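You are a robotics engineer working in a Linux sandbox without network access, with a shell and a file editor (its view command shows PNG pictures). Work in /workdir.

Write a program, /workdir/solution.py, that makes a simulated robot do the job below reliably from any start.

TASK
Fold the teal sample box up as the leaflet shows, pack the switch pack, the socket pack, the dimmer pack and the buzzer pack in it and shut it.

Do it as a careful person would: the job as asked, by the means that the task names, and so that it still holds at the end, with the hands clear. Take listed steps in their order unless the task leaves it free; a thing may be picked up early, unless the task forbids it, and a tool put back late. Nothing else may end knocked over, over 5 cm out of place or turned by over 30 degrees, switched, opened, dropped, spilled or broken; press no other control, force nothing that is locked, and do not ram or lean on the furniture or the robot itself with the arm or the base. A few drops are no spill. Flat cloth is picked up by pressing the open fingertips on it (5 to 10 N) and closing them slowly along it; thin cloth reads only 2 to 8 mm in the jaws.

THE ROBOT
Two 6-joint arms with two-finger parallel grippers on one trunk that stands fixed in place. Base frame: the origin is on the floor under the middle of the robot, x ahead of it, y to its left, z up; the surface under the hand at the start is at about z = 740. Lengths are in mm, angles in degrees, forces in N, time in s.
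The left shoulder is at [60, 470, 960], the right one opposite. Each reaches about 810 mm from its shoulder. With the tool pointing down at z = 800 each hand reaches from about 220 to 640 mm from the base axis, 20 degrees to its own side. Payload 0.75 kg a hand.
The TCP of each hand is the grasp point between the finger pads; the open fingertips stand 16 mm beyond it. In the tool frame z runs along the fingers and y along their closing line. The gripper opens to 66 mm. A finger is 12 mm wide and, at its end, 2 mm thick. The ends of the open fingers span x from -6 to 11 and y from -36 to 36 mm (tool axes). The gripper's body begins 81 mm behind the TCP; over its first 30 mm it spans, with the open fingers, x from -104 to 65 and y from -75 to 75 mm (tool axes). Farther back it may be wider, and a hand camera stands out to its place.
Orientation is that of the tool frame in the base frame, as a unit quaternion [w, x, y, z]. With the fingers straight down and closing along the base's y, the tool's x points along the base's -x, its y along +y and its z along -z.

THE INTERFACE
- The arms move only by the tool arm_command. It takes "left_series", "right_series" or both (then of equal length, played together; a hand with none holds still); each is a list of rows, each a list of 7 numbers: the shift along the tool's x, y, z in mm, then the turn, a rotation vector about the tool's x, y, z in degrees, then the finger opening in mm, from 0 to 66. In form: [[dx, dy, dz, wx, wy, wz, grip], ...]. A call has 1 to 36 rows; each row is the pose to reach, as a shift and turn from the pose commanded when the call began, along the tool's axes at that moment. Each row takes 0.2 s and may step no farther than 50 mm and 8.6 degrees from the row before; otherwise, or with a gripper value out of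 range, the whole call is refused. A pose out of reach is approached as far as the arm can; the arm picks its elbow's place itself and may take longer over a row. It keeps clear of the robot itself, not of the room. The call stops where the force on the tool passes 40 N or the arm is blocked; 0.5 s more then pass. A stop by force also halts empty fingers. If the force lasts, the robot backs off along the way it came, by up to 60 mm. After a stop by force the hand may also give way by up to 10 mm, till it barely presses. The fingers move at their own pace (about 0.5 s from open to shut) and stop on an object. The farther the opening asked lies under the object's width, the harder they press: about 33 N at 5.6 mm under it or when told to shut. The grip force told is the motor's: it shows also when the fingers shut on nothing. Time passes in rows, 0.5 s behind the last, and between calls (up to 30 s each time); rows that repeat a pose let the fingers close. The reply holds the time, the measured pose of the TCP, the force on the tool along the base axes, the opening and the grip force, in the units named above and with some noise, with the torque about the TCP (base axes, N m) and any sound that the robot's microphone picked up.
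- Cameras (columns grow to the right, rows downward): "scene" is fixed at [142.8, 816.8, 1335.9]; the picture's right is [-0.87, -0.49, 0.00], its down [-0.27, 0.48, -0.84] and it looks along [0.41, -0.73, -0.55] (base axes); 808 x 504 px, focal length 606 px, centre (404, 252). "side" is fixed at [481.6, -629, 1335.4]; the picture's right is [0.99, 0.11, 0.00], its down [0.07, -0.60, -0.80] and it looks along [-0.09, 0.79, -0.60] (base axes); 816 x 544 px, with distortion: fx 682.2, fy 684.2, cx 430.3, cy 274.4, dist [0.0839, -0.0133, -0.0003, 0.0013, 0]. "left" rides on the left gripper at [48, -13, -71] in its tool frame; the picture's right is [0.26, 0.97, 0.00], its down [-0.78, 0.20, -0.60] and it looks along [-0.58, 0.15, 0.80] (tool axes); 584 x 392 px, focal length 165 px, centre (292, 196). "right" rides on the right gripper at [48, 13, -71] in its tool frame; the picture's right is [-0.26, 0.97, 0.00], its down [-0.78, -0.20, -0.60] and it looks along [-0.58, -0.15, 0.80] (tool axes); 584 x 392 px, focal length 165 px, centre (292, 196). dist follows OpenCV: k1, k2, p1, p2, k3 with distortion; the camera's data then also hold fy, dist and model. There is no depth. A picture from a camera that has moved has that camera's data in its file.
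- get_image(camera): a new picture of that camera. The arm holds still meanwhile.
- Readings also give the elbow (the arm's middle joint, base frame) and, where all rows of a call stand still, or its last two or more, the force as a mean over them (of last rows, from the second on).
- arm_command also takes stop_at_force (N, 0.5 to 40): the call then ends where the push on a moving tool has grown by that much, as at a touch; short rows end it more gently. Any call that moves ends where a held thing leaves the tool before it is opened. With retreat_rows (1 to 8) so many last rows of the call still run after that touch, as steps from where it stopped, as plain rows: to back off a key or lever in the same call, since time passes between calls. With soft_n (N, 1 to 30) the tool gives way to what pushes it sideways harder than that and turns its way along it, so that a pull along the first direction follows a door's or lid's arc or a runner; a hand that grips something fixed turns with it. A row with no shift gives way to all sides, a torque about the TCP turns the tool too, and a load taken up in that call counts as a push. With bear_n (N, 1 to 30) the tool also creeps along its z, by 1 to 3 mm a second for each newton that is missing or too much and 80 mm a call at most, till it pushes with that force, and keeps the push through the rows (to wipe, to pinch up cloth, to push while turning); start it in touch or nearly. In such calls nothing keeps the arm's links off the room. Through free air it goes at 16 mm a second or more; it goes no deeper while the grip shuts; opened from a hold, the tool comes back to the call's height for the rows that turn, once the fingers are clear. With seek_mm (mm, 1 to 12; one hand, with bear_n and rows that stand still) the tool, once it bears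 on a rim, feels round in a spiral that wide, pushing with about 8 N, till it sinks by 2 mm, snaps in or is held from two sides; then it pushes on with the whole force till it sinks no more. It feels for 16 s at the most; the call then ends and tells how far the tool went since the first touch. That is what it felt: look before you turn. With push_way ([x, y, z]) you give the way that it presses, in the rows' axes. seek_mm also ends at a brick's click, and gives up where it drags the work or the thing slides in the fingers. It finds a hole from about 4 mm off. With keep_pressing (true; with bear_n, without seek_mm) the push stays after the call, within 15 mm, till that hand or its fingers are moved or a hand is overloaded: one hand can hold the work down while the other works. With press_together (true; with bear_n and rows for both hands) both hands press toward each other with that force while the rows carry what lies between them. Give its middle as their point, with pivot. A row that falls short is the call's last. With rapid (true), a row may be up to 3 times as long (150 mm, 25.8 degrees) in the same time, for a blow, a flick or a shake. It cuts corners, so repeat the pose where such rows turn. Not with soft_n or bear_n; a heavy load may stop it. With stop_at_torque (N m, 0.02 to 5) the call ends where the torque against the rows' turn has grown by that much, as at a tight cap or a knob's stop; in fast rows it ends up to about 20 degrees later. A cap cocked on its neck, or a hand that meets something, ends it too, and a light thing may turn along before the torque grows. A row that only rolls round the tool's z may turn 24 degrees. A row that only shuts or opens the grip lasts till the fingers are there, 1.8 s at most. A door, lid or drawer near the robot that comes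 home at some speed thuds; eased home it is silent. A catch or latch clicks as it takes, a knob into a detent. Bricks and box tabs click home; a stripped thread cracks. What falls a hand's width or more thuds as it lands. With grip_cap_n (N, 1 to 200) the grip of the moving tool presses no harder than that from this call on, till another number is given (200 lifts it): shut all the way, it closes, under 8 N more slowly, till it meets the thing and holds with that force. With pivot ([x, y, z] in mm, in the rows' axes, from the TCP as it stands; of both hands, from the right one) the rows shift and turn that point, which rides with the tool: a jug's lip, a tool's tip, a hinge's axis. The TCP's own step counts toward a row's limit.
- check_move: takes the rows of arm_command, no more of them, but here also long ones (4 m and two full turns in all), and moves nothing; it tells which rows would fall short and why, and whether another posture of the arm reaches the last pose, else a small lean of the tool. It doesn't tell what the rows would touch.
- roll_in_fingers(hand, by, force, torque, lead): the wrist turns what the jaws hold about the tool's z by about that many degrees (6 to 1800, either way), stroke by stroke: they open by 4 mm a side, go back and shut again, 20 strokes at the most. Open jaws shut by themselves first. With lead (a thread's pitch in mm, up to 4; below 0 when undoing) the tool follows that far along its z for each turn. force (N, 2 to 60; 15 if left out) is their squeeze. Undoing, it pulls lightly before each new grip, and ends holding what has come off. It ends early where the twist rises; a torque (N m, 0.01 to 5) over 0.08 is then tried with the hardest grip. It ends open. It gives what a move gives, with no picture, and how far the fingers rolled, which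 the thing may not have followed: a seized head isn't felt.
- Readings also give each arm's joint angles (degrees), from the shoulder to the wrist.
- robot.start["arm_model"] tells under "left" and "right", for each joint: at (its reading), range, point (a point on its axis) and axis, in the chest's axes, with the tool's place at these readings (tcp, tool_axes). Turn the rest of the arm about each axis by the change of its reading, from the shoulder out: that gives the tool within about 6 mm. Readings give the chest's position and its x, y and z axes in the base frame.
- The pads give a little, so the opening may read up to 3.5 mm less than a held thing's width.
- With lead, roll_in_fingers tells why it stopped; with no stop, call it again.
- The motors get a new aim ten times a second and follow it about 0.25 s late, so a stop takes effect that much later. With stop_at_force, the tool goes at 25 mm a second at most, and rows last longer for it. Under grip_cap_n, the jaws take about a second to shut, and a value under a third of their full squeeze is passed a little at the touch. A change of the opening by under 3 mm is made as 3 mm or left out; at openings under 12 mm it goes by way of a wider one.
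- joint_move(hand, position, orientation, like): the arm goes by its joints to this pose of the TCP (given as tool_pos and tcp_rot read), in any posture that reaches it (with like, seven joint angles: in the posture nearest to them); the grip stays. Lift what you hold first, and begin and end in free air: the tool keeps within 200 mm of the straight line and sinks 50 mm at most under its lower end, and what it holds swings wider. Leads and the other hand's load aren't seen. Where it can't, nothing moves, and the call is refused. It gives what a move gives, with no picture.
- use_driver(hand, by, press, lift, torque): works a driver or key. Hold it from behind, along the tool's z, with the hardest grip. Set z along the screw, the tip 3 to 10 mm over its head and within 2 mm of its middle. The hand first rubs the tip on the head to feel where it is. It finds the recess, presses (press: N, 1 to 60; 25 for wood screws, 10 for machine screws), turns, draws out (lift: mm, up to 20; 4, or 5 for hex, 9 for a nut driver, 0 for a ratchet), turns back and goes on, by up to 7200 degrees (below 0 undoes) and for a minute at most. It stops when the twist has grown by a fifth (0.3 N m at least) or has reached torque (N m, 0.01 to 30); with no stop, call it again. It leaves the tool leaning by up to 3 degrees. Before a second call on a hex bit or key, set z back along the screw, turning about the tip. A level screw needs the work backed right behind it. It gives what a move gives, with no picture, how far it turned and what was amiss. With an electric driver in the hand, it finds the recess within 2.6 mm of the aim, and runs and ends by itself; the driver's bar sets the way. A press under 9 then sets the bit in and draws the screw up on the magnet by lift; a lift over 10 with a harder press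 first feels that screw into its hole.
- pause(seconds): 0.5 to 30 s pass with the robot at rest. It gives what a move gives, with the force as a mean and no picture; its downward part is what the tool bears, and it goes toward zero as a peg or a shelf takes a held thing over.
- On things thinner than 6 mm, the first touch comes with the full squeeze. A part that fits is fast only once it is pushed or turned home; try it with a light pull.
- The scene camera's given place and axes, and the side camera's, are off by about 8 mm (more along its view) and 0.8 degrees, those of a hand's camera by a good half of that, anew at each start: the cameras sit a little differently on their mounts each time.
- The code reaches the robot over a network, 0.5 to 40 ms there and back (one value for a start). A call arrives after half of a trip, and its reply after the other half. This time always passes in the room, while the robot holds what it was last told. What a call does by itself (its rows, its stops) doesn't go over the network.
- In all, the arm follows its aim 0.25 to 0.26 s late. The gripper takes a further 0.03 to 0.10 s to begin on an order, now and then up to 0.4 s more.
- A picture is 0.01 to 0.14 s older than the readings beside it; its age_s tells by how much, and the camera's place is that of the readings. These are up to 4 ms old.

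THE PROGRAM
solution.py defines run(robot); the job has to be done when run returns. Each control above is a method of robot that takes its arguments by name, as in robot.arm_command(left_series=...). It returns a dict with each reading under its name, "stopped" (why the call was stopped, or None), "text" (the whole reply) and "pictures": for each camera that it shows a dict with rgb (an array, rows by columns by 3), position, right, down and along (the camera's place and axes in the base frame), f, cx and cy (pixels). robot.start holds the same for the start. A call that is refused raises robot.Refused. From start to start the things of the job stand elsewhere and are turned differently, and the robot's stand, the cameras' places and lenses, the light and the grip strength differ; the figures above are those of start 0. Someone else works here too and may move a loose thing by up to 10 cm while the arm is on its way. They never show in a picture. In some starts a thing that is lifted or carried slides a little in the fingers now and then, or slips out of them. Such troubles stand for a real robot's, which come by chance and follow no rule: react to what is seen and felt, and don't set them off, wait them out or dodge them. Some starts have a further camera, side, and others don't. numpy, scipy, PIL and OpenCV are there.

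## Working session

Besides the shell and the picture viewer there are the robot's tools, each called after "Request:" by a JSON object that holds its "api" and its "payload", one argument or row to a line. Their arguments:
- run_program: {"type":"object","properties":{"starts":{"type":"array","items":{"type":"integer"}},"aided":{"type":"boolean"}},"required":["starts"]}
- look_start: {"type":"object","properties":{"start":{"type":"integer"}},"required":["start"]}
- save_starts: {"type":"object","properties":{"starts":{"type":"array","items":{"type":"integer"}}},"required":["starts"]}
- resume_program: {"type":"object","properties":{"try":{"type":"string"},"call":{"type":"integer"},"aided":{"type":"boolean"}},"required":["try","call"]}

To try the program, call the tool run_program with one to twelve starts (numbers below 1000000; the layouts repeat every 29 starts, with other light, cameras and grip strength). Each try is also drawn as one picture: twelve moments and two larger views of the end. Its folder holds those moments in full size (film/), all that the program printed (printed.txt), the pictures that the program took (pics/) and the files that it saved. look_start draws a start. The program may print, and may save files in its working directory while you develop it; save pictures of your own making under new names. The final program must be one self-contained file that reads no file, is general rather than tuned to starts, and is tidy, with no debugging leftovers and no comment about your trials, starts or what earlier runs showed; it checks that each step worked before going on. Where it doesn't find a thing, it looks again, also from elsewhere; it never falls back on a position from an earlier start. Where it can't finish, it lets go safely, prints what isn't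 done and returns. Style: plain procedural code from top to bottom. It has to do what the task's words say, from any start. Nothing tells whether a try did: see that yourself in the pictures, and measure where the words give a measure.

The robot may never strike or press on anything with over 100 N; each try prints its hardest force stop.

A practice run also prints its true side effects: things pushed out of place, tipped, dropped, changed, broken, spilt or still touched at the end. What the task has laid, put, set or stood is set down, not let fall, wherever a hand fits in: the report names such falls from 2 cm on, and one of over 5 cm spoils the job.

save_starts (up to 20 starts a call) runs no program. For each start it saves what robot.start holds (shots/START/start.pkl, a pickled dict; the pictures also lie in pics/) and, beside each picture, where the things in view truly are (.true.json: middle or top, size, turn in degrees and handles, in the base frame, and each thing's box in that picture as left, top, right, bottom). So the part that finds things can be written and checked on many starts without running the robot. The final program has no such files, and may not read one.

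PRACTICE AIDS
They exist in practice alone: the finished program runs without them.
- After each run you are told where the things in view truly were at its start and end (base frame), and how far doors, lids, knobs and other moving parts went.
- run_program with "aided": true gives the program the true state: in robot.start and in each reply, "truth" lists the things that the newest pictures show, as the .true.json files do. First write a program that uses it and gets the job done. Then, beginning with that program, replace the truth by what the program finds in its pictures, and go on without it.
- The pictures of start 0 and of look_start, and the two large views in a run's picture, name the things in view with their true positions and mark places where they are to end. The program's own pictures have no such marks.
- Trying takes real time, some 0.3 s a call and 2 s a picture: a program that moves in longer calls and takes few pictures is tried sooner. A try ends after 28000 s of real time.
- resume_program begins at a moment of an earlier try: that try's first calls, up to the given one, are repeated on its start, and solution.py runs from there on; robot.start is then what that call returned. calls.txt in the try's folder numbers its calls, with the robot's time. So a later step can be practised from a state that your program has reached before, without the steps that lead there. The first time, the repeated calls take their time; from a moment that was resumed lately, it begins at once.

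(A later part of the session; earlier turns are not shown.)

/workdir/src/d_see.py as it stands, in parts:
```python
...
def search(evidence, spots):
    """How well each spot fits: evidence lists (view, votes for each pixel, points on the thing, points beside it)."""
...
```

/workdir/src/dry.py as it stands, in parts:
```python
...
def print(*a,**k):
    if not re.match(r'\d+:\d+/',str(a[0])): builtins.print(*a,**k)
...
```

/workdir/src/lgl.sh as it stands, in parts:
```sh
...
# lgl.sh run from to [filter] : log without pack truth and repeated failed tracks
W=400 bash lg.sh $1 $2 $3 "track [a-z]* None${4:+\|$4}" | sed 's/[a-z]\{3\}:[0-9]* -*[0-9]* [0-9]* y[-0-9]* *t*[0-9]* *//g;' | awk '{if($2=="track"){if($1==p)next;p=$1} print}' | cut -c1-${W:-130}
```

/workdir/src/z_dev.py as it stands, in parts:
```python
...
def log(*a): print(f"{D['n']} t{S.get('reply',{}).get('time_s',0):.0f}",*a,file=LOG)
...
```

```bash
cd /workdir; f() { awk -v a=$2 'f&&n++<a{print} /STEP 13/{f=1}' runs/$1/log.txt | grep -v "free_path\|travel:\|track [a-z]* None\|settle\|crept\|plan_for" | sed 's/[a-z]\{3\}:[0-9]* -*[0-9]* [0-9]* y[-0-9]* *t*[0-9]* *//g; s/ t[0-9]* / /' | awk '{if($2=="track"){if($1==p)next;p=$1} print}' | cut -c1-125; }; f 075_start1061 52 | tail -n +5; echo; f 071_start73 36 | tail -n +7; python3 - <<'EOF'
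import glob,re
out=[]
for f in sorted(glob.glob('/workdir/runs/0[6-9]*/log.txt')):
    if f.split('/')[-2]<'068': continue
    L=[l for l in open(f) if 'tuck_flap' in l][:12]
    if len(L)<12: continue
    z=lambda l:int(re.search(r'-\[-?\d+ (-?\d+) (-?\d+)\]',l)[2])
    out.append((z(L[8]),z(L[6]),z(L[4]),z(L[3]),z(L[11]),f.split('/')[-2][9:]))
print(sorted(out)[::-1][:14], sorted(out)[:3])
EOF
```

```text
735 swing_lid:2450 l +[2 77 53] -[2 23 91] e4.1 w66.0 F7 | LB=90 RB=90 BW=90 LID=49 
736 swing_lid:2452 l +[2 77 45] -[2 23 84] e4.5 w66.0 F8 | LID=54 
737 tuck_flap:2460 r +[-1 -116 123] -[-1 -116 123] e2.8 w0.0 F8 |  
738 tuck_flap:2461 l +[2 72 41] -[2 23 78] e3.9 w61.2 F6 | LID=60 
739 tuck_flap:2462 r +[0 -96 118] -[0 -96 118] e2.5 w0.0 F14 |  
741 tuck_flap:2464 r +[1 -50 81] -[1 -50 81] e2.3 w0.0 F20 | BW=88 LID=64 FL=118 
742 tuck_flap:2466 r +[1 -50 73] -[1 -50 73] e1.3 w0.0 F6 |  
743 tuck_flap:2467 l +[4 74 41] -[4 23 74] e5.4 w60.8 F6 | BW=86 LID=69 FL=116 
744 tuck_flap:2466 r +[1 -52 66] -[1 -52 66] e1.3 w0.0 F6 | FL=114 
745 tuck_flap:2467 l +[4 74 42] -[4 22 72] e6.3 w60.8 F4 | LID=71 FL=116 
746 tuck_flap:2466 r +[-0 -54 62] -[-0 -54 62] e0.8 w0.0 F5 | FL=112 
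747 tuck_flap:2467 l +[5 74 42] -[5 20 70] e7.3 w60.8 F5 | LID=74 
748 tuck_flap:2468 r +[-0 -129 111] -[-0 -129 111] e1.4 w0.0 F16 | BW=89 LID=71 FL=66 
749 tuck_flap:2469 l +[5 72 44] -[5 13 58] e7.7 w60.8 F15 | BW=90 LID=84 FL=48 
750 press_lid:2475 l +[3 79 52] -[4 14 57] e5.3 w66.0 F11 | BW=89 LID=86 FL=41 
751 press_lid:2476 l +[2 82 76] -[2 16 80] e2.3 w65.8 F8 | BW=86 LID=68 FL=51 
752 shut_lid:2507 l +[2 -16 86] -[2 -41 87] e2.6 w25.2 F20 | LID=75 
756 press_lid:2475 l +[2 -34 58] -[2 -34 58] e7.4 w0.0 F11 | LID=88 FL=24 
757 press_lid:2476 l +[3 -29 81] -[3 -29 81] e3.1 w0.0 F7 | LID=77 FL=48 
760  track left d[6.4 6.1 -0.0] at 391.4 69.9 -20.6 n63 s0.68 WT=84/89 IW=95/90 BW=71/52 LID=29/52~1.2 FL=60/48
761 get_behind_lid:2438 r +[-0 -77 34] -[-0 -77 34] e2.7 w0.0 F16 |  
762 get_behind_lid:2442 l +[0 199 21] -[-0 146 60] e3.0 w66.0 F13 | 379 58 y-21 z1 t0 RB=86 
763 swing_lid:2450 l +[2 77 50] -[2 23 87] e2.1 w66.0 F7 | LB=89 RB=89 BW=83 LID=63 
764 swing_lid:2452 l +[5 75 50] -[5 23 89] e10.4 w65.2 F13 | 379 59 y-21 z1 t0 BW=84 LID=61 
765 shut_lid:2505 l +[-0 139 221] -[0 86 260] e1.7 w66.0 F8 | 380 59 y-21 z1 t0 RB=86 LID=51 
766  track left d[-9.2 -9.2 0.7] at 377.3 53.9 -20.1 n62 s0.50 WT=84/89 IW=95/90 LID=17/51~2.2 FL=66/49

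737 tuck_flap:2390 r +[12 -115 123] -[-12 -115 123] e1.9 w24.0 F8 |  
738 tuck_flap:2391 l +[2 71 40] -[2 23 76] e2.8 w60.3 F8 | LID=57 
739 tuck_flap:2392 r +[12 -96 118] -[-12 -96 118] e2.7 w24.0 F15 |  
741 tuck_flap:2394 r +[14 -51 79] -[-10 -51 79] e4.5 w24.0 F20 | BW=89 LID=60 FL=125 
742 tuck_flap:2396 r +[12 -51 71] -[-12 -51 71] e2.1 w24.0 F6 |  
743 tuck_flap:2397 l +[2 72 40] -[2 22 73] e2.9 w60.1 F7 | LID=64 FL=127 
744 tuck_flap:2396 r +[11 -53 64] -[-13 -53 64] e2.3 w24.0 F5 | FL=123 
745 tuck_flap:2397 l +[2 72 42] -[3 21 72] e4.8 w60.1 F8 | BW=90 FL=121 
746 tuck_flap:2396 r +[11 -56 59] -[-13 -56 59] e4.8 w24.0 F5 | FL=118 
747 tuck_flap:2397 l +[3 73 44] -[3 19 72] e7.1 w60.1 F10 | 390 130 y-4 z1 t0 
748 tuck_flap:2398 r +[10 -130 107] -[-14 -130 107] e3.6 w24.0 F16 | 390 126 y-5 z1 t0 FL=69 
749 tuck_flap:2399 l +[3 71 42] -[4 12 56] e5.6 w60.1 F18 | LID=84 FL=46 
750 press_lid:2405 l +[1 78 50] -[2 13 56] e3.4 w66.0 F9 | LID=85 FL=41 
751 press_lid:2406 l +[1 84 74] -[1 18 78] e2.6 w66.0 F10 | BW=85 LID=66 FL=55 
752 shut_lid:2437 l +[0 -8 83] -[0 -49 86] e1.6 w41.4 F12 | 390 125 y-5 z1 t0 LID=74 
755 press_lid:2405 l +[-2 -33 56] -[-2 -33 56] e5.4 w0.0 F14 | LID=87 FL=22 
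756 press_lid:2406 l +[-0 -26 77] -[-0 -26 77] e3.5 w0.0 F9 | LID=78 FL=46 
[(81, 82, 82, 82, 62, '1188'), (65, 67, 75, 84, 54, '1023'), (65, 67, 74, 84, 54, '1064'), (64, 67, 75, 83, 55, '1140'), (64, 67, 73, 82, 51, '1059'), (64, 66, 74, 83, 53, '1053'), (63, 66, 74, 84, 53, '1031'), (63, 66, 73, 82, 53, '1063'), (63, 66, 73, 82, 53, '1038'), (62, 66, 73, 81, 58, '1061'), (62, 65, 73, 82, 52, '1215'), (62, 65, 73, 81, 53, '1027'), (62, 65, 72, 81, 54, '1065'), (62, 65, 72, 81, 52, '1156')] [(56, 65, 72, 81, 54, '1045'), (58, 62, 70, 78, 52, '1058'), (59, 62, 70, 79, 53, '1051')]
```

```bash
cd /workdir; python3 - <<'EOF'
import glob,re
ok=[];bad=[]
for f in sorted(glob.glob('/workdir/runs/0[6-9]*/log.txt')):
    if f.split('/')[-2]<'066': continue
    L=[l for l in open(f) if 'free_path' not in l and 'crept' not in l]
    for i,l in enumerate(L):
        if 'press_lid' in L[i-2]+L[i-1] and 'travel' in L[i-1] and ' track ' in l:
            m=re.search(r'd\[([-\d.]+) ([-\d.]+) ([-\d.]+)\].* n(\d+) s([\d.]+).*LID=(\d+)/(-?\d+)~([\d.]+)',l)
            if m:
                r=(round((float(m[1])**2+float(m[2])**2)**.5,1),int(m[4]),float(m[5]),int(m[6]),int(m[7]),float(m[8]),f.split('/')[-2].replace('_start','/'))
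                (ok if int(m[7])>85 or int(m[7])==-1 else bad).append(r)
            else: bad.append(l[:50].split('track')[1].strip())
print(len(ok));print('shift',sorted(ok)[-6:]);print('count',sorted(ok,key=lambda r:r[1])[:5]);print('share',sorted(ok,key=lambda r:r[2])[:6]);print('spread',sorted(ok,key=lambda r:r[5])[-6:]);print('lid',sorted(ok,key=lambda r:r[3])[:3]);print(bad)
EOF
grep -n "def track_box" -A 26 src/d_see.py; grep -n "leaflet" runs/082_start1144/log.txt | head -3 | cut -c1-200; grep -h "survey" runs/082_start1144/log.txt | tail -1 | sed 's/.*}//' ; grep -n "STOP" runs/082_start1144/log.txt | cut -c1-200; grep -h "better_spot" runs/082_start1144/log.txt | cut -c1-150
```

```text
66
shift [(5.7, 124, 0.77, 88, 93, 0.2, '068/1030'), (5.8, 90, 0.8, 88, 91, 0.2, '082/1144'), (5.9, 89, 0.97, 89, 93, 0.2, '082/1154'), (6.3, 100, 0.77, 89, 93, 0.2, '066/73'), (6.5, 142, 0.83, 89, 93, 0.1, '074/1046'), (7.5, 129, 0.76, 88, 93, 0.2, '066/58')]
count [(1.0, 87, 0.83, 88, 93, 0.2, '068/1029'), (3.4, 88, 0.75, 87, 92, 0.2, '074/1050'), (1.4, 89, 0.77, 87, 92, 0.2, '075/1060'), (5.9, 89, 0.97, 89, 93, 0.2, '082/1154'), (1.6, 90, 0.85, 88, 93, 0.2, '066/74')]
share [(1.6, 112, 0.64, 87, 92, 0.2, '074/1053'), (1.8, 112, 0.65, 88, 93, 0.2, '074/1052'), (0.5, 95, 0.66, 88, 93, 0.2, '066/65'), (4.9, 104, 0.66, 88, 91, 0.2, '071/1028'), (0.8, 122, 0.67, 88, 93, 0.2, '075/1059'), (2.3, 122, 0.68, 87, 93, 0.2, '066/71')]
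spread [(1.0, 132, 0.77, 88, 92, 0.2, '082/1156'), (1.0, 131, 0.71, 88, 93, 0.2, '082/1159'), (2.6, 124, 0.74, 88, 92, 0.2, '082/1186'), (2.8, 127, 0.73, 88, 93, 0.2, '082/1215'), (2.2, 130, 0.76, 88, 93, 0.2, '082/1217'), (1.3, 132, 0.79, 88, 92, 0.3, '075/1098')]
lid [(2.3, 122, 0.68, 87, 93, 0.2, '066/71'), (1.9, 95, 0.72, 87, 92, 0.2, '068/1022'), (3.4, 88, 0.75, 87, 92, 0.2, '074/1050')]
['left None', 'left None', 'left None', 'left None', 'left None', 'left None', 'left None', 'left None', 'left None', 'left None', 'left None', (12.1, 86, 0.57, 96, 55, 5.9, '082/1188'), 'left None', (14.3, 91, 0.61, 96, 55, 5.9, '082/1188')]
222:def track_box(view, spot, unsure):
223-    """The box's spot and creases from one picture, or None; unsure tells by how much some creases may be off."""
224-    shift, turn = (0.5, 0.2) if view["camera"] in HANDS else (2, 0.2)
225-    creases = {name: 3 if abs(angle) > 4 else 0.7 for name, angle in S["angles"].items() if name not in S["locked"]}
226-    angles = dict(S["angles"])
227-    fit = fit_box(view, spot, angles, doubts(8, shift, turn, creases), (16, 9, 5), unsure) or fit_box(
228-        view, spot, angles, doubts(8, shift, turn, {**creases, **unsure}), (16, 9, 5))
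229-    if fit is None:
230-        return None
231-    for name in NAMES:
232-        if name in unsure or (name in fit["lost"] and name in creases):
233-            angles[name] = scan_crease(fit["view"], fit["spot"], angles, name, unsure.get(name, 3))
234-    fit = fit_box(view, fit["spot"], angles, doubts(8, shift, turn, {**creases, **unsure}), (6, 4, 3))
235-    sure = fit and fit["count"] >= 30 and fit["share"] > 0.5 and np.diag(fit["spread"])[:3].max() < 4 ** 2
236-    return fit if sure else None
237-
238-
239-def hsv_of(view):
240-    if "hsv" not in view:
241-        view["hsv"] = cv2.split(cv2.cvtColor(cv2.GaussianBlur(view["rgb"].astype(np.float32), (0, 0), 0.7),
242-                                             cv2.COLOR_RGB2HSV))
243-    return view["hsv"]
244-
245-
246-def on_plane(view, pixels, z):
247-    ray = np.c_[(pixels - view["centre"]) / view["f"], np.ones(len(pixels))] @ view["axes"].T
248-    return view["at"] + ray * ((z - view["at"][2]) / np.minimum(ray[:, 2:], -1e-3))
, array([845.6, 460. ,  43.9]), array([132.9, 132.9,  45. ])) 1.9s
380:281 t441 fold_ear:2180 r +[-54 -42 24] -[-53 -43 24] e0.2 w2.1 F23 |  STOP None
1033:778 t1184 press_top:2239 l +[5 -62 51] -[-4 -62 51] e0.0 w9.9 F13 | 366 90 y-8 z1 t0 STOP stopped in row 2 (left hand): the force on the tool passed its limit at 40 N (th
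133 t232  better_spot (['dimmer pack'], [array([380., 160.,  15.])]) 7.1s
351 t591  better_spot ([], [array([335., 140.,  15.])]) 1.5s
466 t751  better_spot ([], [array([395., 120.,  -0.])]) 0.9s
485 t778  better_spot ([], [array([395., 120.,   0.])]) 0.3s
491 t785  better_spot ([], [array([395., 120.,  -0.])]) 0.4s
499 t794  better_spot ([], [array([395., 120.,   0.])]) 0.3s
532 t842  better_spot ([], [array([410., 120.,  -0.])]) 0.4s
```

View /workdir/runs/082_start1144/film.png

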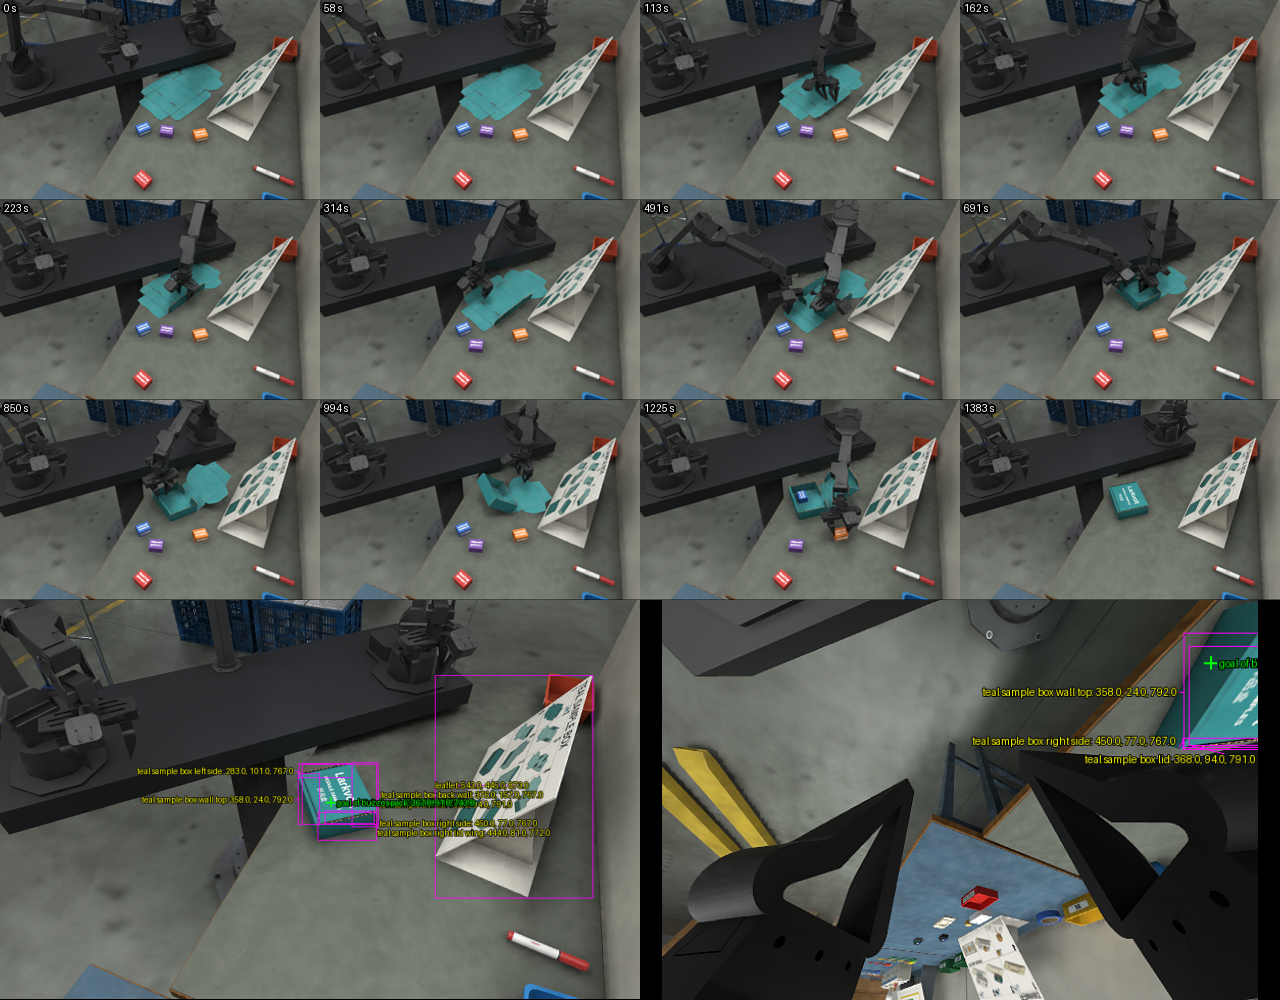

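```bash
cd /workdir; ls; ls src; wc -l src/*.py
```

```text
dev
pics
runs
shots
solution.py
src
src_bak_052
src_bak_056
src_bak_057
src_bak_059
src_bak_061
src_bak_063
src_bak_064
src_bak_065
src_bak_067
src_bak_068
src_bak_071
src_bak_075
src_bak_082
start0
tmp
a_base.py
b_move.py
c_model.py
d_see.py
dry.py
e_plan.py
ed.py
exp_diag.py
exp_drag.py
exp_drop.py
exp_far.py
exp_lift.py
f_find.py
g_skill.py
h_main.py
lg.sh
lgl.sh
lgp.sh
mk.py
ov.py
rv.py
study.py
z_dev.py
   218 src/a_base.py
   161 src/b_move.py
   262 src/c_model.py
   406 src/d_see.py
    41 src/dry.py
   500 src/e_plan.py
     4 src/ed.py
    16 src/exp_diag.py
    14 src/exp_drag.py
    16 src/exp_drop.py
    32 src/exp_far.py
    36 src/exp_lift.py
   305 src/f_find.py
   705 src/g_skill.py
    57 src/h_main.py
    12 src/mk.py
    18 src/ov.py
    25 src/rv.py
    37 src/study.py
    87 src/z_dev.py
  2952 total
```

```bash
cd /workdir/src; sed -n 1,330p g_skill.py
```

```text
# ---------------------------------------------------------------- making room

def on_box(pose):
    return placed_pose(pose, S["box"])


def come_to(hand, pose):
    """Bring a hand to a pose over the box and look. False if the box has been moved meanwhile."""
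    spot, goal, now = S["box"], on_box(pose), wanted(hand)
    if norm(goal[0] - now[0]) > 50 or norm(log_rot(goal[1] @ now[1].T)) > 25:
        travel(hand, goal)
        see_box(hand)
        if apart(spot, S["box"]) < 20 and norm(wanted(hand)[0] - goal[0]) > 20:
            travel(hand, on_box(pose))
    return apart(spot, S["box"]) < 20


def pinch(hand, pose, thickest, force):
    """Come down with open jaws and shut them on card. Whether they hold some."""
    go(hand, [on_box(pose)], grip_cap_n=force)
    settle(hand, 1.5)
    go(hand, [on_box(shifted(pose, 0, 0))], hold=4, touching=True)
    return 0.8 < width(hand) < thickest


def take(name, hand, grip):
    """Look at a pack from close by and grip it. False if it does not lie as planned or is not gripped."""
    spot, stance, low = S["packs"][name], stance_of(name), grip_height(name)
    spare = 9 if is_inside(spot) else 12
    rest(OTHER[hand])
    above = placed_pose(pack_pose(grip, low + 62), spot)
    travel(hand, shifted(above, -40 * is_far(grip) * above[1][:, 2]))
    direct = look_for_pack(name, hand)
    seen = S["packs"][name] = np.r_[S["packs"][name][:2], spot[2] + wrap(2 * (S["packs"][name][2] - spot[2])) / 2]
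    if norm((seen - spot)[:2]) > (20 if direct else 8) or abs(seen[2] - spot[2]) > 20 or (
            stance_of(name)[0] is not stance[0] or stance_of(name)[1] != stance[1]):
        return False
    if is_far(grip) or not direct:
        travel(hand, placed_pose(pack_pose(grip, low + 62), seen))
    go(hand, [placed_pose(pack_pose(grip, low + height, spare), seen) for height in (40, 26)], grip_cap_n=12)
    settle(hand)
    go(hand, [placed_pose(pack_pose(grip, low, spare), seen)])
    reached = norm(tip_of(measured(hand)) - tip_of(wanted(hand))) < 6
    if reached:
        seen = S["packs"][name] = seen + (grip[0] - squared(grip)[0]) * EZ
        grip = squared(grip)
        go(hand, [placed_pose(pack_pose(grip, low, -15), seen)], hold=4, touching=True)
    if reached and holds_pack(hand, grip):
        return True
    go(hand, [placed_pose(pack_pose(grip, low + height, spare), seen) for height in (0, 0, 0, 62)])
    return False


def holds_pack(hand, grip):
    return abs(width(hand) - pack_width(squared(grip))) < 5


def move_pack(hand, grip, spot, height):
    """Bring a gripped pack over a spot, through free air. False if it slips out of the fingers."""
    for _ in range(3):
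        if holds_pack(hand, grip) and travel(hand, placed_pose(pack_pose(grip, height, -15), spot), carrying=True):
            return holds_pack(hand, grip)
    return False


def set_down(hand, grip, spot, height):
    """Lower a gripped pack and let it go. False, with the pack raised again, if it meets something on the way."""
    pose = placed_pose(pack_pose(grip, height, -15), spot)
    go(hand, [shifted(pose, 7 * EZ)], carrying=True, touching=True)
    if holds_pack(hand, grip) and measured(hand)[0][2] > pose[0][2] + 17:
        go(hand, [shifted(pose, 66 * EZ)], carrying=True)
        return False
    go(hand, [pose], push=-3 * EZ, step=4, carrying=True)
    if not holds_pack(hand, grip):
        return False
    go(hand, [placed_pose(pack_pose(grip, height, 8), spot)], hold=2, touching=True)
    go(hand, [placed_pose(pack_pose(grip, height + up, 8), spot) for up in (25, 68)])
    return True


def carry(name, hand, grip, goal):
    """Take a pack to a spot on the table or in the box, and see where it is then. Whether it was set down there."""
    if not take(name, hand, grip):
        return False
    (size, floor), low, tipped, into = stance_of(name), grip_height(name), is_tipped(name), is_inside(goal)
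    grip, landing, start, place = squared(grip), squared(grip, tipped), S["packs"].pop(name), on_floor(goal)
    height = (low - floor + 12) * cos(52) if landing != grip else low - floor + CARD * into
    p, R, _ = pack_pose(grip, low - floor)
    S[hand]["cargo"] = (grid((-.5, 0, .5), (-.5, 0, .5), (0, 1)) * size - p) @ R
    go(hand, [placed_pose(pack_pose(grip, low + (62 if is_inside(start) else 14), -15), start)], carrying=True)
    done = move_pack(hand, landing, goal, height + (66 if into else 14))
    spot, unseen = S["box"], done and into and not glance_at_box(hand)
    if done and into:
        goal, done = np.r_[placed(place * [1, 1, 0], S["box"])[:2], place[2] + S["box"][2]], apart(spot, S["box"]) < 25
        if done:
            go(hand, [placed_pose(pack_pose(landing, height + 54, -15), goal)], carrying=True)
            settle(hand, 1.5)
    done = done and set_down(hand, landing, goal, height)
    returned = not done and move_pack(hand, grip, start, low + 66) and set_down(hand, grip, start, low)
    S[hand]["cargo"] = np.zeros((0, 3))
    S["packs"][name] = np.array(goal) if done else start if returned else np.r_[tip_of(measured(hand))[:2], 0]
    if not (done or returned):
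        go(hand, [shifted(wanted(hand), max(TABLE + 105 - tip_of(wanted(hand))[2], 1) * EZ, 66)])
    if done and not (into or tipped or floor > CARD):
        S["stance"].pop(name, None)
    else:
        S["stance"][name] = STANCES[0]
        look_for_pack(name, hand)
    if unseen:
        see_box(hand)
    return done


def drag(name, hand, way, goal):
    """Set the shut fingertips on a pack, behind its middle, draw it toward a spot and see where it is then."""
    spot, onward = S["packs"][name], unit(goal - S["packs"][name])
    rest(OTHER[hand])
    travel(hand, shifted(placed_pose(press_pose(way, 55), spot), 0, 50))
    look_for_pack(name, hand)
    if norm((S["packs"][name] - spot)[:2]) < 20:
        start = np.r_[S["packs"][name][:2], spot[2]] - 8 * onward
        travel(hand, placed_pose(press_pose(way, 30), start))
        go(hand, [placed_pose(press_pose(way, 6), start)], hold=2)
        settle(hand, 1.5)
        go(hand, [placed_pose(press_pose(way), start)], push=-5 * EZ)
        go(hand, [placed_pose(press_pose(way), goal)], push=4 * onward - 5 * EZ, step=10)
        go(hand, [shifted(measured(hand), height * EZ, opening) for height, opening in ((10, 0), (55, 50))])
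        S["packs"][name] = goal
        look_for_pack(name, hand)


def put_aside(name, avoided):
    """Move a pack out of the way of these points. Whether that could be done."""
    for _ in range(6):
        move = aside_move(name, avoided)
        if move is None or carry(name, *move):
            return move is not None
    return False


def slide_box(struck, legs):
    """Slide the box by a wall along these legs, after clearing the packs from its way."""
    let_up()
    if not all(put_aside(name, swept_by(legs)) for name in struck):
        return
    for leg in legs:
        hand, way = wall_grip(leg, S["packs"]) or wall_grip(leg)
        mind_tabs()
        rest(OTHER[hand])
        if not come_to(hand, wall_pose(way, 36, 65)) or apart(S["box"], leg[0]) > 35:
            return
        go(hand, [on_box(shifted(wall_pose(way, 36, 50), leaning(way[0])))])
        S["pinches"] += 1
        if pinch(hand, shifted(wall_pose(way, 36), leaning(way[0])), 12, 25):
            go(hand, [placed_pose(wall_pose(way), spot) for spot in leg[1:]], step=16, turn=4.5, touching=True)
            tip, R, _ = measured(hand)
            yaw = log_rot(R @ wall_pose(way)[1].T)[2]
            S["box"] = np.r_[(tip - rot(2, yaw) @ wall_pose(way)[0])[:2], yaw]
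        go(hand, [on_box(wall_pose(way, 30, height)) for height in (0, 0, 0, 45, 75)])
        see_box(hand)


def make_room(steps, needed=1):
    """Slide the box, if it has a wall to be taken by, till the first so many of these steps have room."""
    for least in (ROOMY - 3, ENOUGH, ENOUGH, ENOUGH):
        if roomy_steps(steps[:needed], S["box"], least)[0] == needed:
            return
        slides = max(S["angles"][name] for name in SIDES) > GRIPPABLE and S["angles"]["floor"] <= 10
        route = slides and better_spot(steps, needed)
        if not route or roomy_steps(steps, route[1][-1][-1])[0] <= roomy_steps(steps, S["box"], least)[0]:
            return
        slide_box(*route)


def plan_for(step):
    """The hand, its way and the other hand's way for a step. Packs that are in the way are put aside."""
    if S["plan"] is None or S["plan"][0] != step or apart(S["plan"][1], S["box"]) > 20:
        make_room(WORK[WORK.index(step):WORK.index("roll") + 1] or WORK[WORK.index(step):])
        for _ in range(4):
            way = best_way(step, S["box"], S["packs"])
            tight = way or best_way(step, S["box"], (), 0) or best_way(step, S["box"], (), -6)
            if tight is None:
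                raise GiveUp(f"no hand reaches the box for the {step}")
            balls = stroke_balls(step, *tight[2:])
            gaps = {name: (pack_distance(balls, name) - RADII[:balls.shape[1]]).min() for name in S["packs"]}
            if way or min(gaps.values(), default=0) >= 0:
                break
            let_up()
            if not put_aside(min(gaps, key=gaps.get), balls.reshape(-1, 3)):
                raise GiveUp(f"a pack is in the way for the {step} and cannot be moved")
        S["plan"] = step, S["box"], tight[2:]
    hand, way, helper = S["plan"][2]
    if S["holding"] != (OTHER[hand], helper):
        let_up()
    if helper is None:
        rest(OTHER[hand])
    return hand, way, helper


def hold_down(hand, way, pose_at, force):
    """Let a hand press the box on the table; pose_at gives its pose at a height. False if the box has been moved."""
    if S["holding"] != (hand, way):
        if not come_to(hand, pose_at(75)):
            return False
        go(hand, [on_box(pose_at(60)), on_box(pose_at(5))])
        settle(hand, 1.5)
    if not np.any(S[hand]["load"]):
        go(hand, [on_box(pose_at(1))], push=-force * EZ)
    S["holding"] = hand, way
    return True


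def make_way(hand, helper_pose):
    """Send the working hand away if it is where the helping hand has to go."""
    if not is_holding(OTHER[hand]):
        poses = stacked([on_box(helper_pose), on_box(shifted(helper_pose, 75 * EZ))])
        if ball_gap(arm_balls(OTHER[hand], *poses), arm_balls(hand, *wanted(hand))) < 15:
            rest(hand)


# ---------------------------------------------------------------- folding

def lever(name, hand, way, start, end):
    """A fingertip pins the card beside a crease while the other lifts the panel over it. Gives how far; 0 on a slip."""
    inset, rows = lever_stroke(name, start, end)
    out, slid = rot(2, S["box"][2]) @ PANELS[name][2], 0
    flat, hard = start < 8, rows[-1][0] > 95 or (name == "inner wall" and start >= 12)

    def pose(height, tilt, opening, squeeze=0, back=0):
        return on_box(lever_pose(name, way, inset - slid + back, height, tilt, opening, squeeze))

    _, tilt, gap = rows[0]
    steepest = next((lean for lean in (40, 35, 30) if reaches(hand, pose(4, lean + 1, 30))), 26)
    edge, span = LENGTH[name] * sin(start), min(66, gap + 5) if start < 12 else 66
    spare = min(60 - LENGTH[name] * cos(start) - 1.5 * sin(start) - inset, 0)
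    go(hand, [pose(edge + 14, tilt, span, back=spare * (start > 20))], grip_cap_n=14 if hard else 9, step=35)
    if start > 20:
        settle(hand, 1.5)
        go(hand, [pose(edge - 8, tilt, span, back=spare)])
    for _ in range(3):
        slid = 0
        go(hand, [pose(7, tilt, span)], hold=1)
        settle(hand)
        go(hand, [pose(5, tilt, span, back=0.5)], push=-4 * EZ)
        go(hand, [pose(4, tilt, span, back=0.5)], push=-10 * EZ)
        slid = (tip_of(measured(hand), way[0]) - tip_of(pose(4, tilt, span), way[0])) @ out
        slid = np.clip(slid, -2 * flat, inset / 3)
        rows = lever_stroke(name, start, end, slid, steepest)[1]
        gap = rows[0][2]
        go(hand, [pose(4, tilt, gap, 5)], push=-10 * EZ - 2 * out, hold=2)
        if not flat or -4 < width(hand) - gap < 2.8:
            break
        go(hand, [pose(8, tilt, width(hand))])
        tilt += 0.7 * np.sign(width(hand) - gap)
    rows = rows[:0:-4][::-1]
    rows = rows[:1] + list(itertools.takewhile(lambda row: reaches(hand, pose(4, *row[1:])), rows[1:]))
    squeeze = 4 + flat * np.clip(gap + 2.5 - width(hand), 0, min(5, inset / 3))
    go(hand, [pose(4, *row[1:], squeeze) for row in rows], push=-(16 if hard or flat else 14) * EZ - 3 * out)
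    slipped = start < 20 and S["reply"][hand + "_gripper_force"] < 1
    reached = atan(measured(hand)[1][:, 2] @ out, -measured(hand)[1][2, 2]), width(hand)
    rows = [row for row in rows if row[1] < reached[0] + 4 and row[2] > reached[1] - 8] or rows[:1]
    back = [row for row in rows[::-2] if row[0] > 0.55 * rows[-1][0] + 3] or rows[-1:]
    angle, tilt, gap = back[-1]
    wide = min(66, gap + 10)
    leave = [pose(8, tilt, gap, -2), pose(9, tilt, wide), pose(9 + 10 * cos(tilt), tilt, wide, back=10 * sin(tilt)),
             pose(LENGTH[name] * sin(angle) + 12, 0, 66), pose(145 if name == "flap" else 90, 0, 66)]
    clear = go(hand, [pose(4, *row[1:]) for row in back], push=-8 * EZ) and go(hand, leave)
    for _ in range(3):
        clear = clear or (go(hand, [shifted(measured(hand), 7 * EZ)]) and go(hand, leave[1:]))
    return 0 if slipped else rows[-1][0]


def is_raised(name):
    """Whether this is a part of the lid, and the lid does not lie on the table."""
    return name in LID_PARTS and S["angles"]["back wall"] - S["angles"]["floor"] > 12


def fold_panel(name):
    """Lever a panel over, stroke by stroke, till it rests far enough up."""
    (end, goal, least), idle = LEVERED[name], 0
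    for _ in range(18):
        start = S["angles"][name]
        if start >= goal or ((idle > 1 or is_raised(name)) and start >= least) or idle > 8:
            break
        if is_raised(name) or (name in LID_PARTS and not best_way(name, S["box"], (), 0)):
            lay_lid(name)
        hand, way, _ = plan_for(name)
        if not come_to(hand, lever_pose(name, way, lever_stroke(name, start, end)[0], 90, 0, 66)) or is_raised(name):
            continue
        start = max(S["angles"][name], 0)
        reached = lever(name, hand, way, start, min(end, 135) if start < 55 else end)
        expected = max(start, rest_after(reached))
        S["angles"][name] = (start + expected) / 2
        see_box(hand, {name: max(5, (expected - start) / 3)})
        idle += S["angles"][name] < start + 1.5
        if name in SIDES and start <= GRIPPABLE < S["angles"][name]:
            S["plan"] = None
    if S["angles"][name] < least:
        raise GiveUp(f"the {name} does not stay up")


def fold_sides():
    ways = {name: best_way(name, S["box"], (), 0) for name in SIDES}
    for name in sorted(SIDES, key=lambda name: -ways[name][1] if ways[name] and ways[name][1] < ROOMY else (
            -ROOMY if ways[name] else 99)):
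        fold_panel(name)


def fold_ear(name):
    """Pinch an ear and turn it far enough in that it rests square to its side."""
    side, goal = PANELS[name][0], 86 if "back" in name else 83
    for attempt in range(6):
        if S["angles"][name] >= goal - 2 * attempt + 2:
            return
        if S["angles"][side] < 70 and all(S["angles"][ear] < 20 for ear in EARS if PANELS[ear][0] == side):
            fold_panel(side)
        hand, way, helper = plan_for(name)
        make_way(hand, press_pose(helper))
        if not hold_down(OTHER[hand], helper, lambda height: press_pose(helper, height), 14):
            continue
        if not come_to(hand, ear_pose(name, way, S["angles"][name], 36, 65)):
            continue
        start = angle = S["angles"][name]
        go(hand, [on_box(shifted(ear_pose(name, way, start, 36, 45), leaning(side)))])
        if pinch(hand, shifted(ear_pose(name, way, start, 36), leaning(side)), 5, 30):
            turned = go(hand, [on_box(ear_pose(name, way, a)) for a in np.arange(start, 173, 6)], hold=1, touching=True)
            angle = 88 if turned else np.clip(ear_angle(name, hand, way), start, 88)
            if ear_angle(name, hand, way) < 130:
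                S["plan"] = None
                S["shunned"].add(helper)
```

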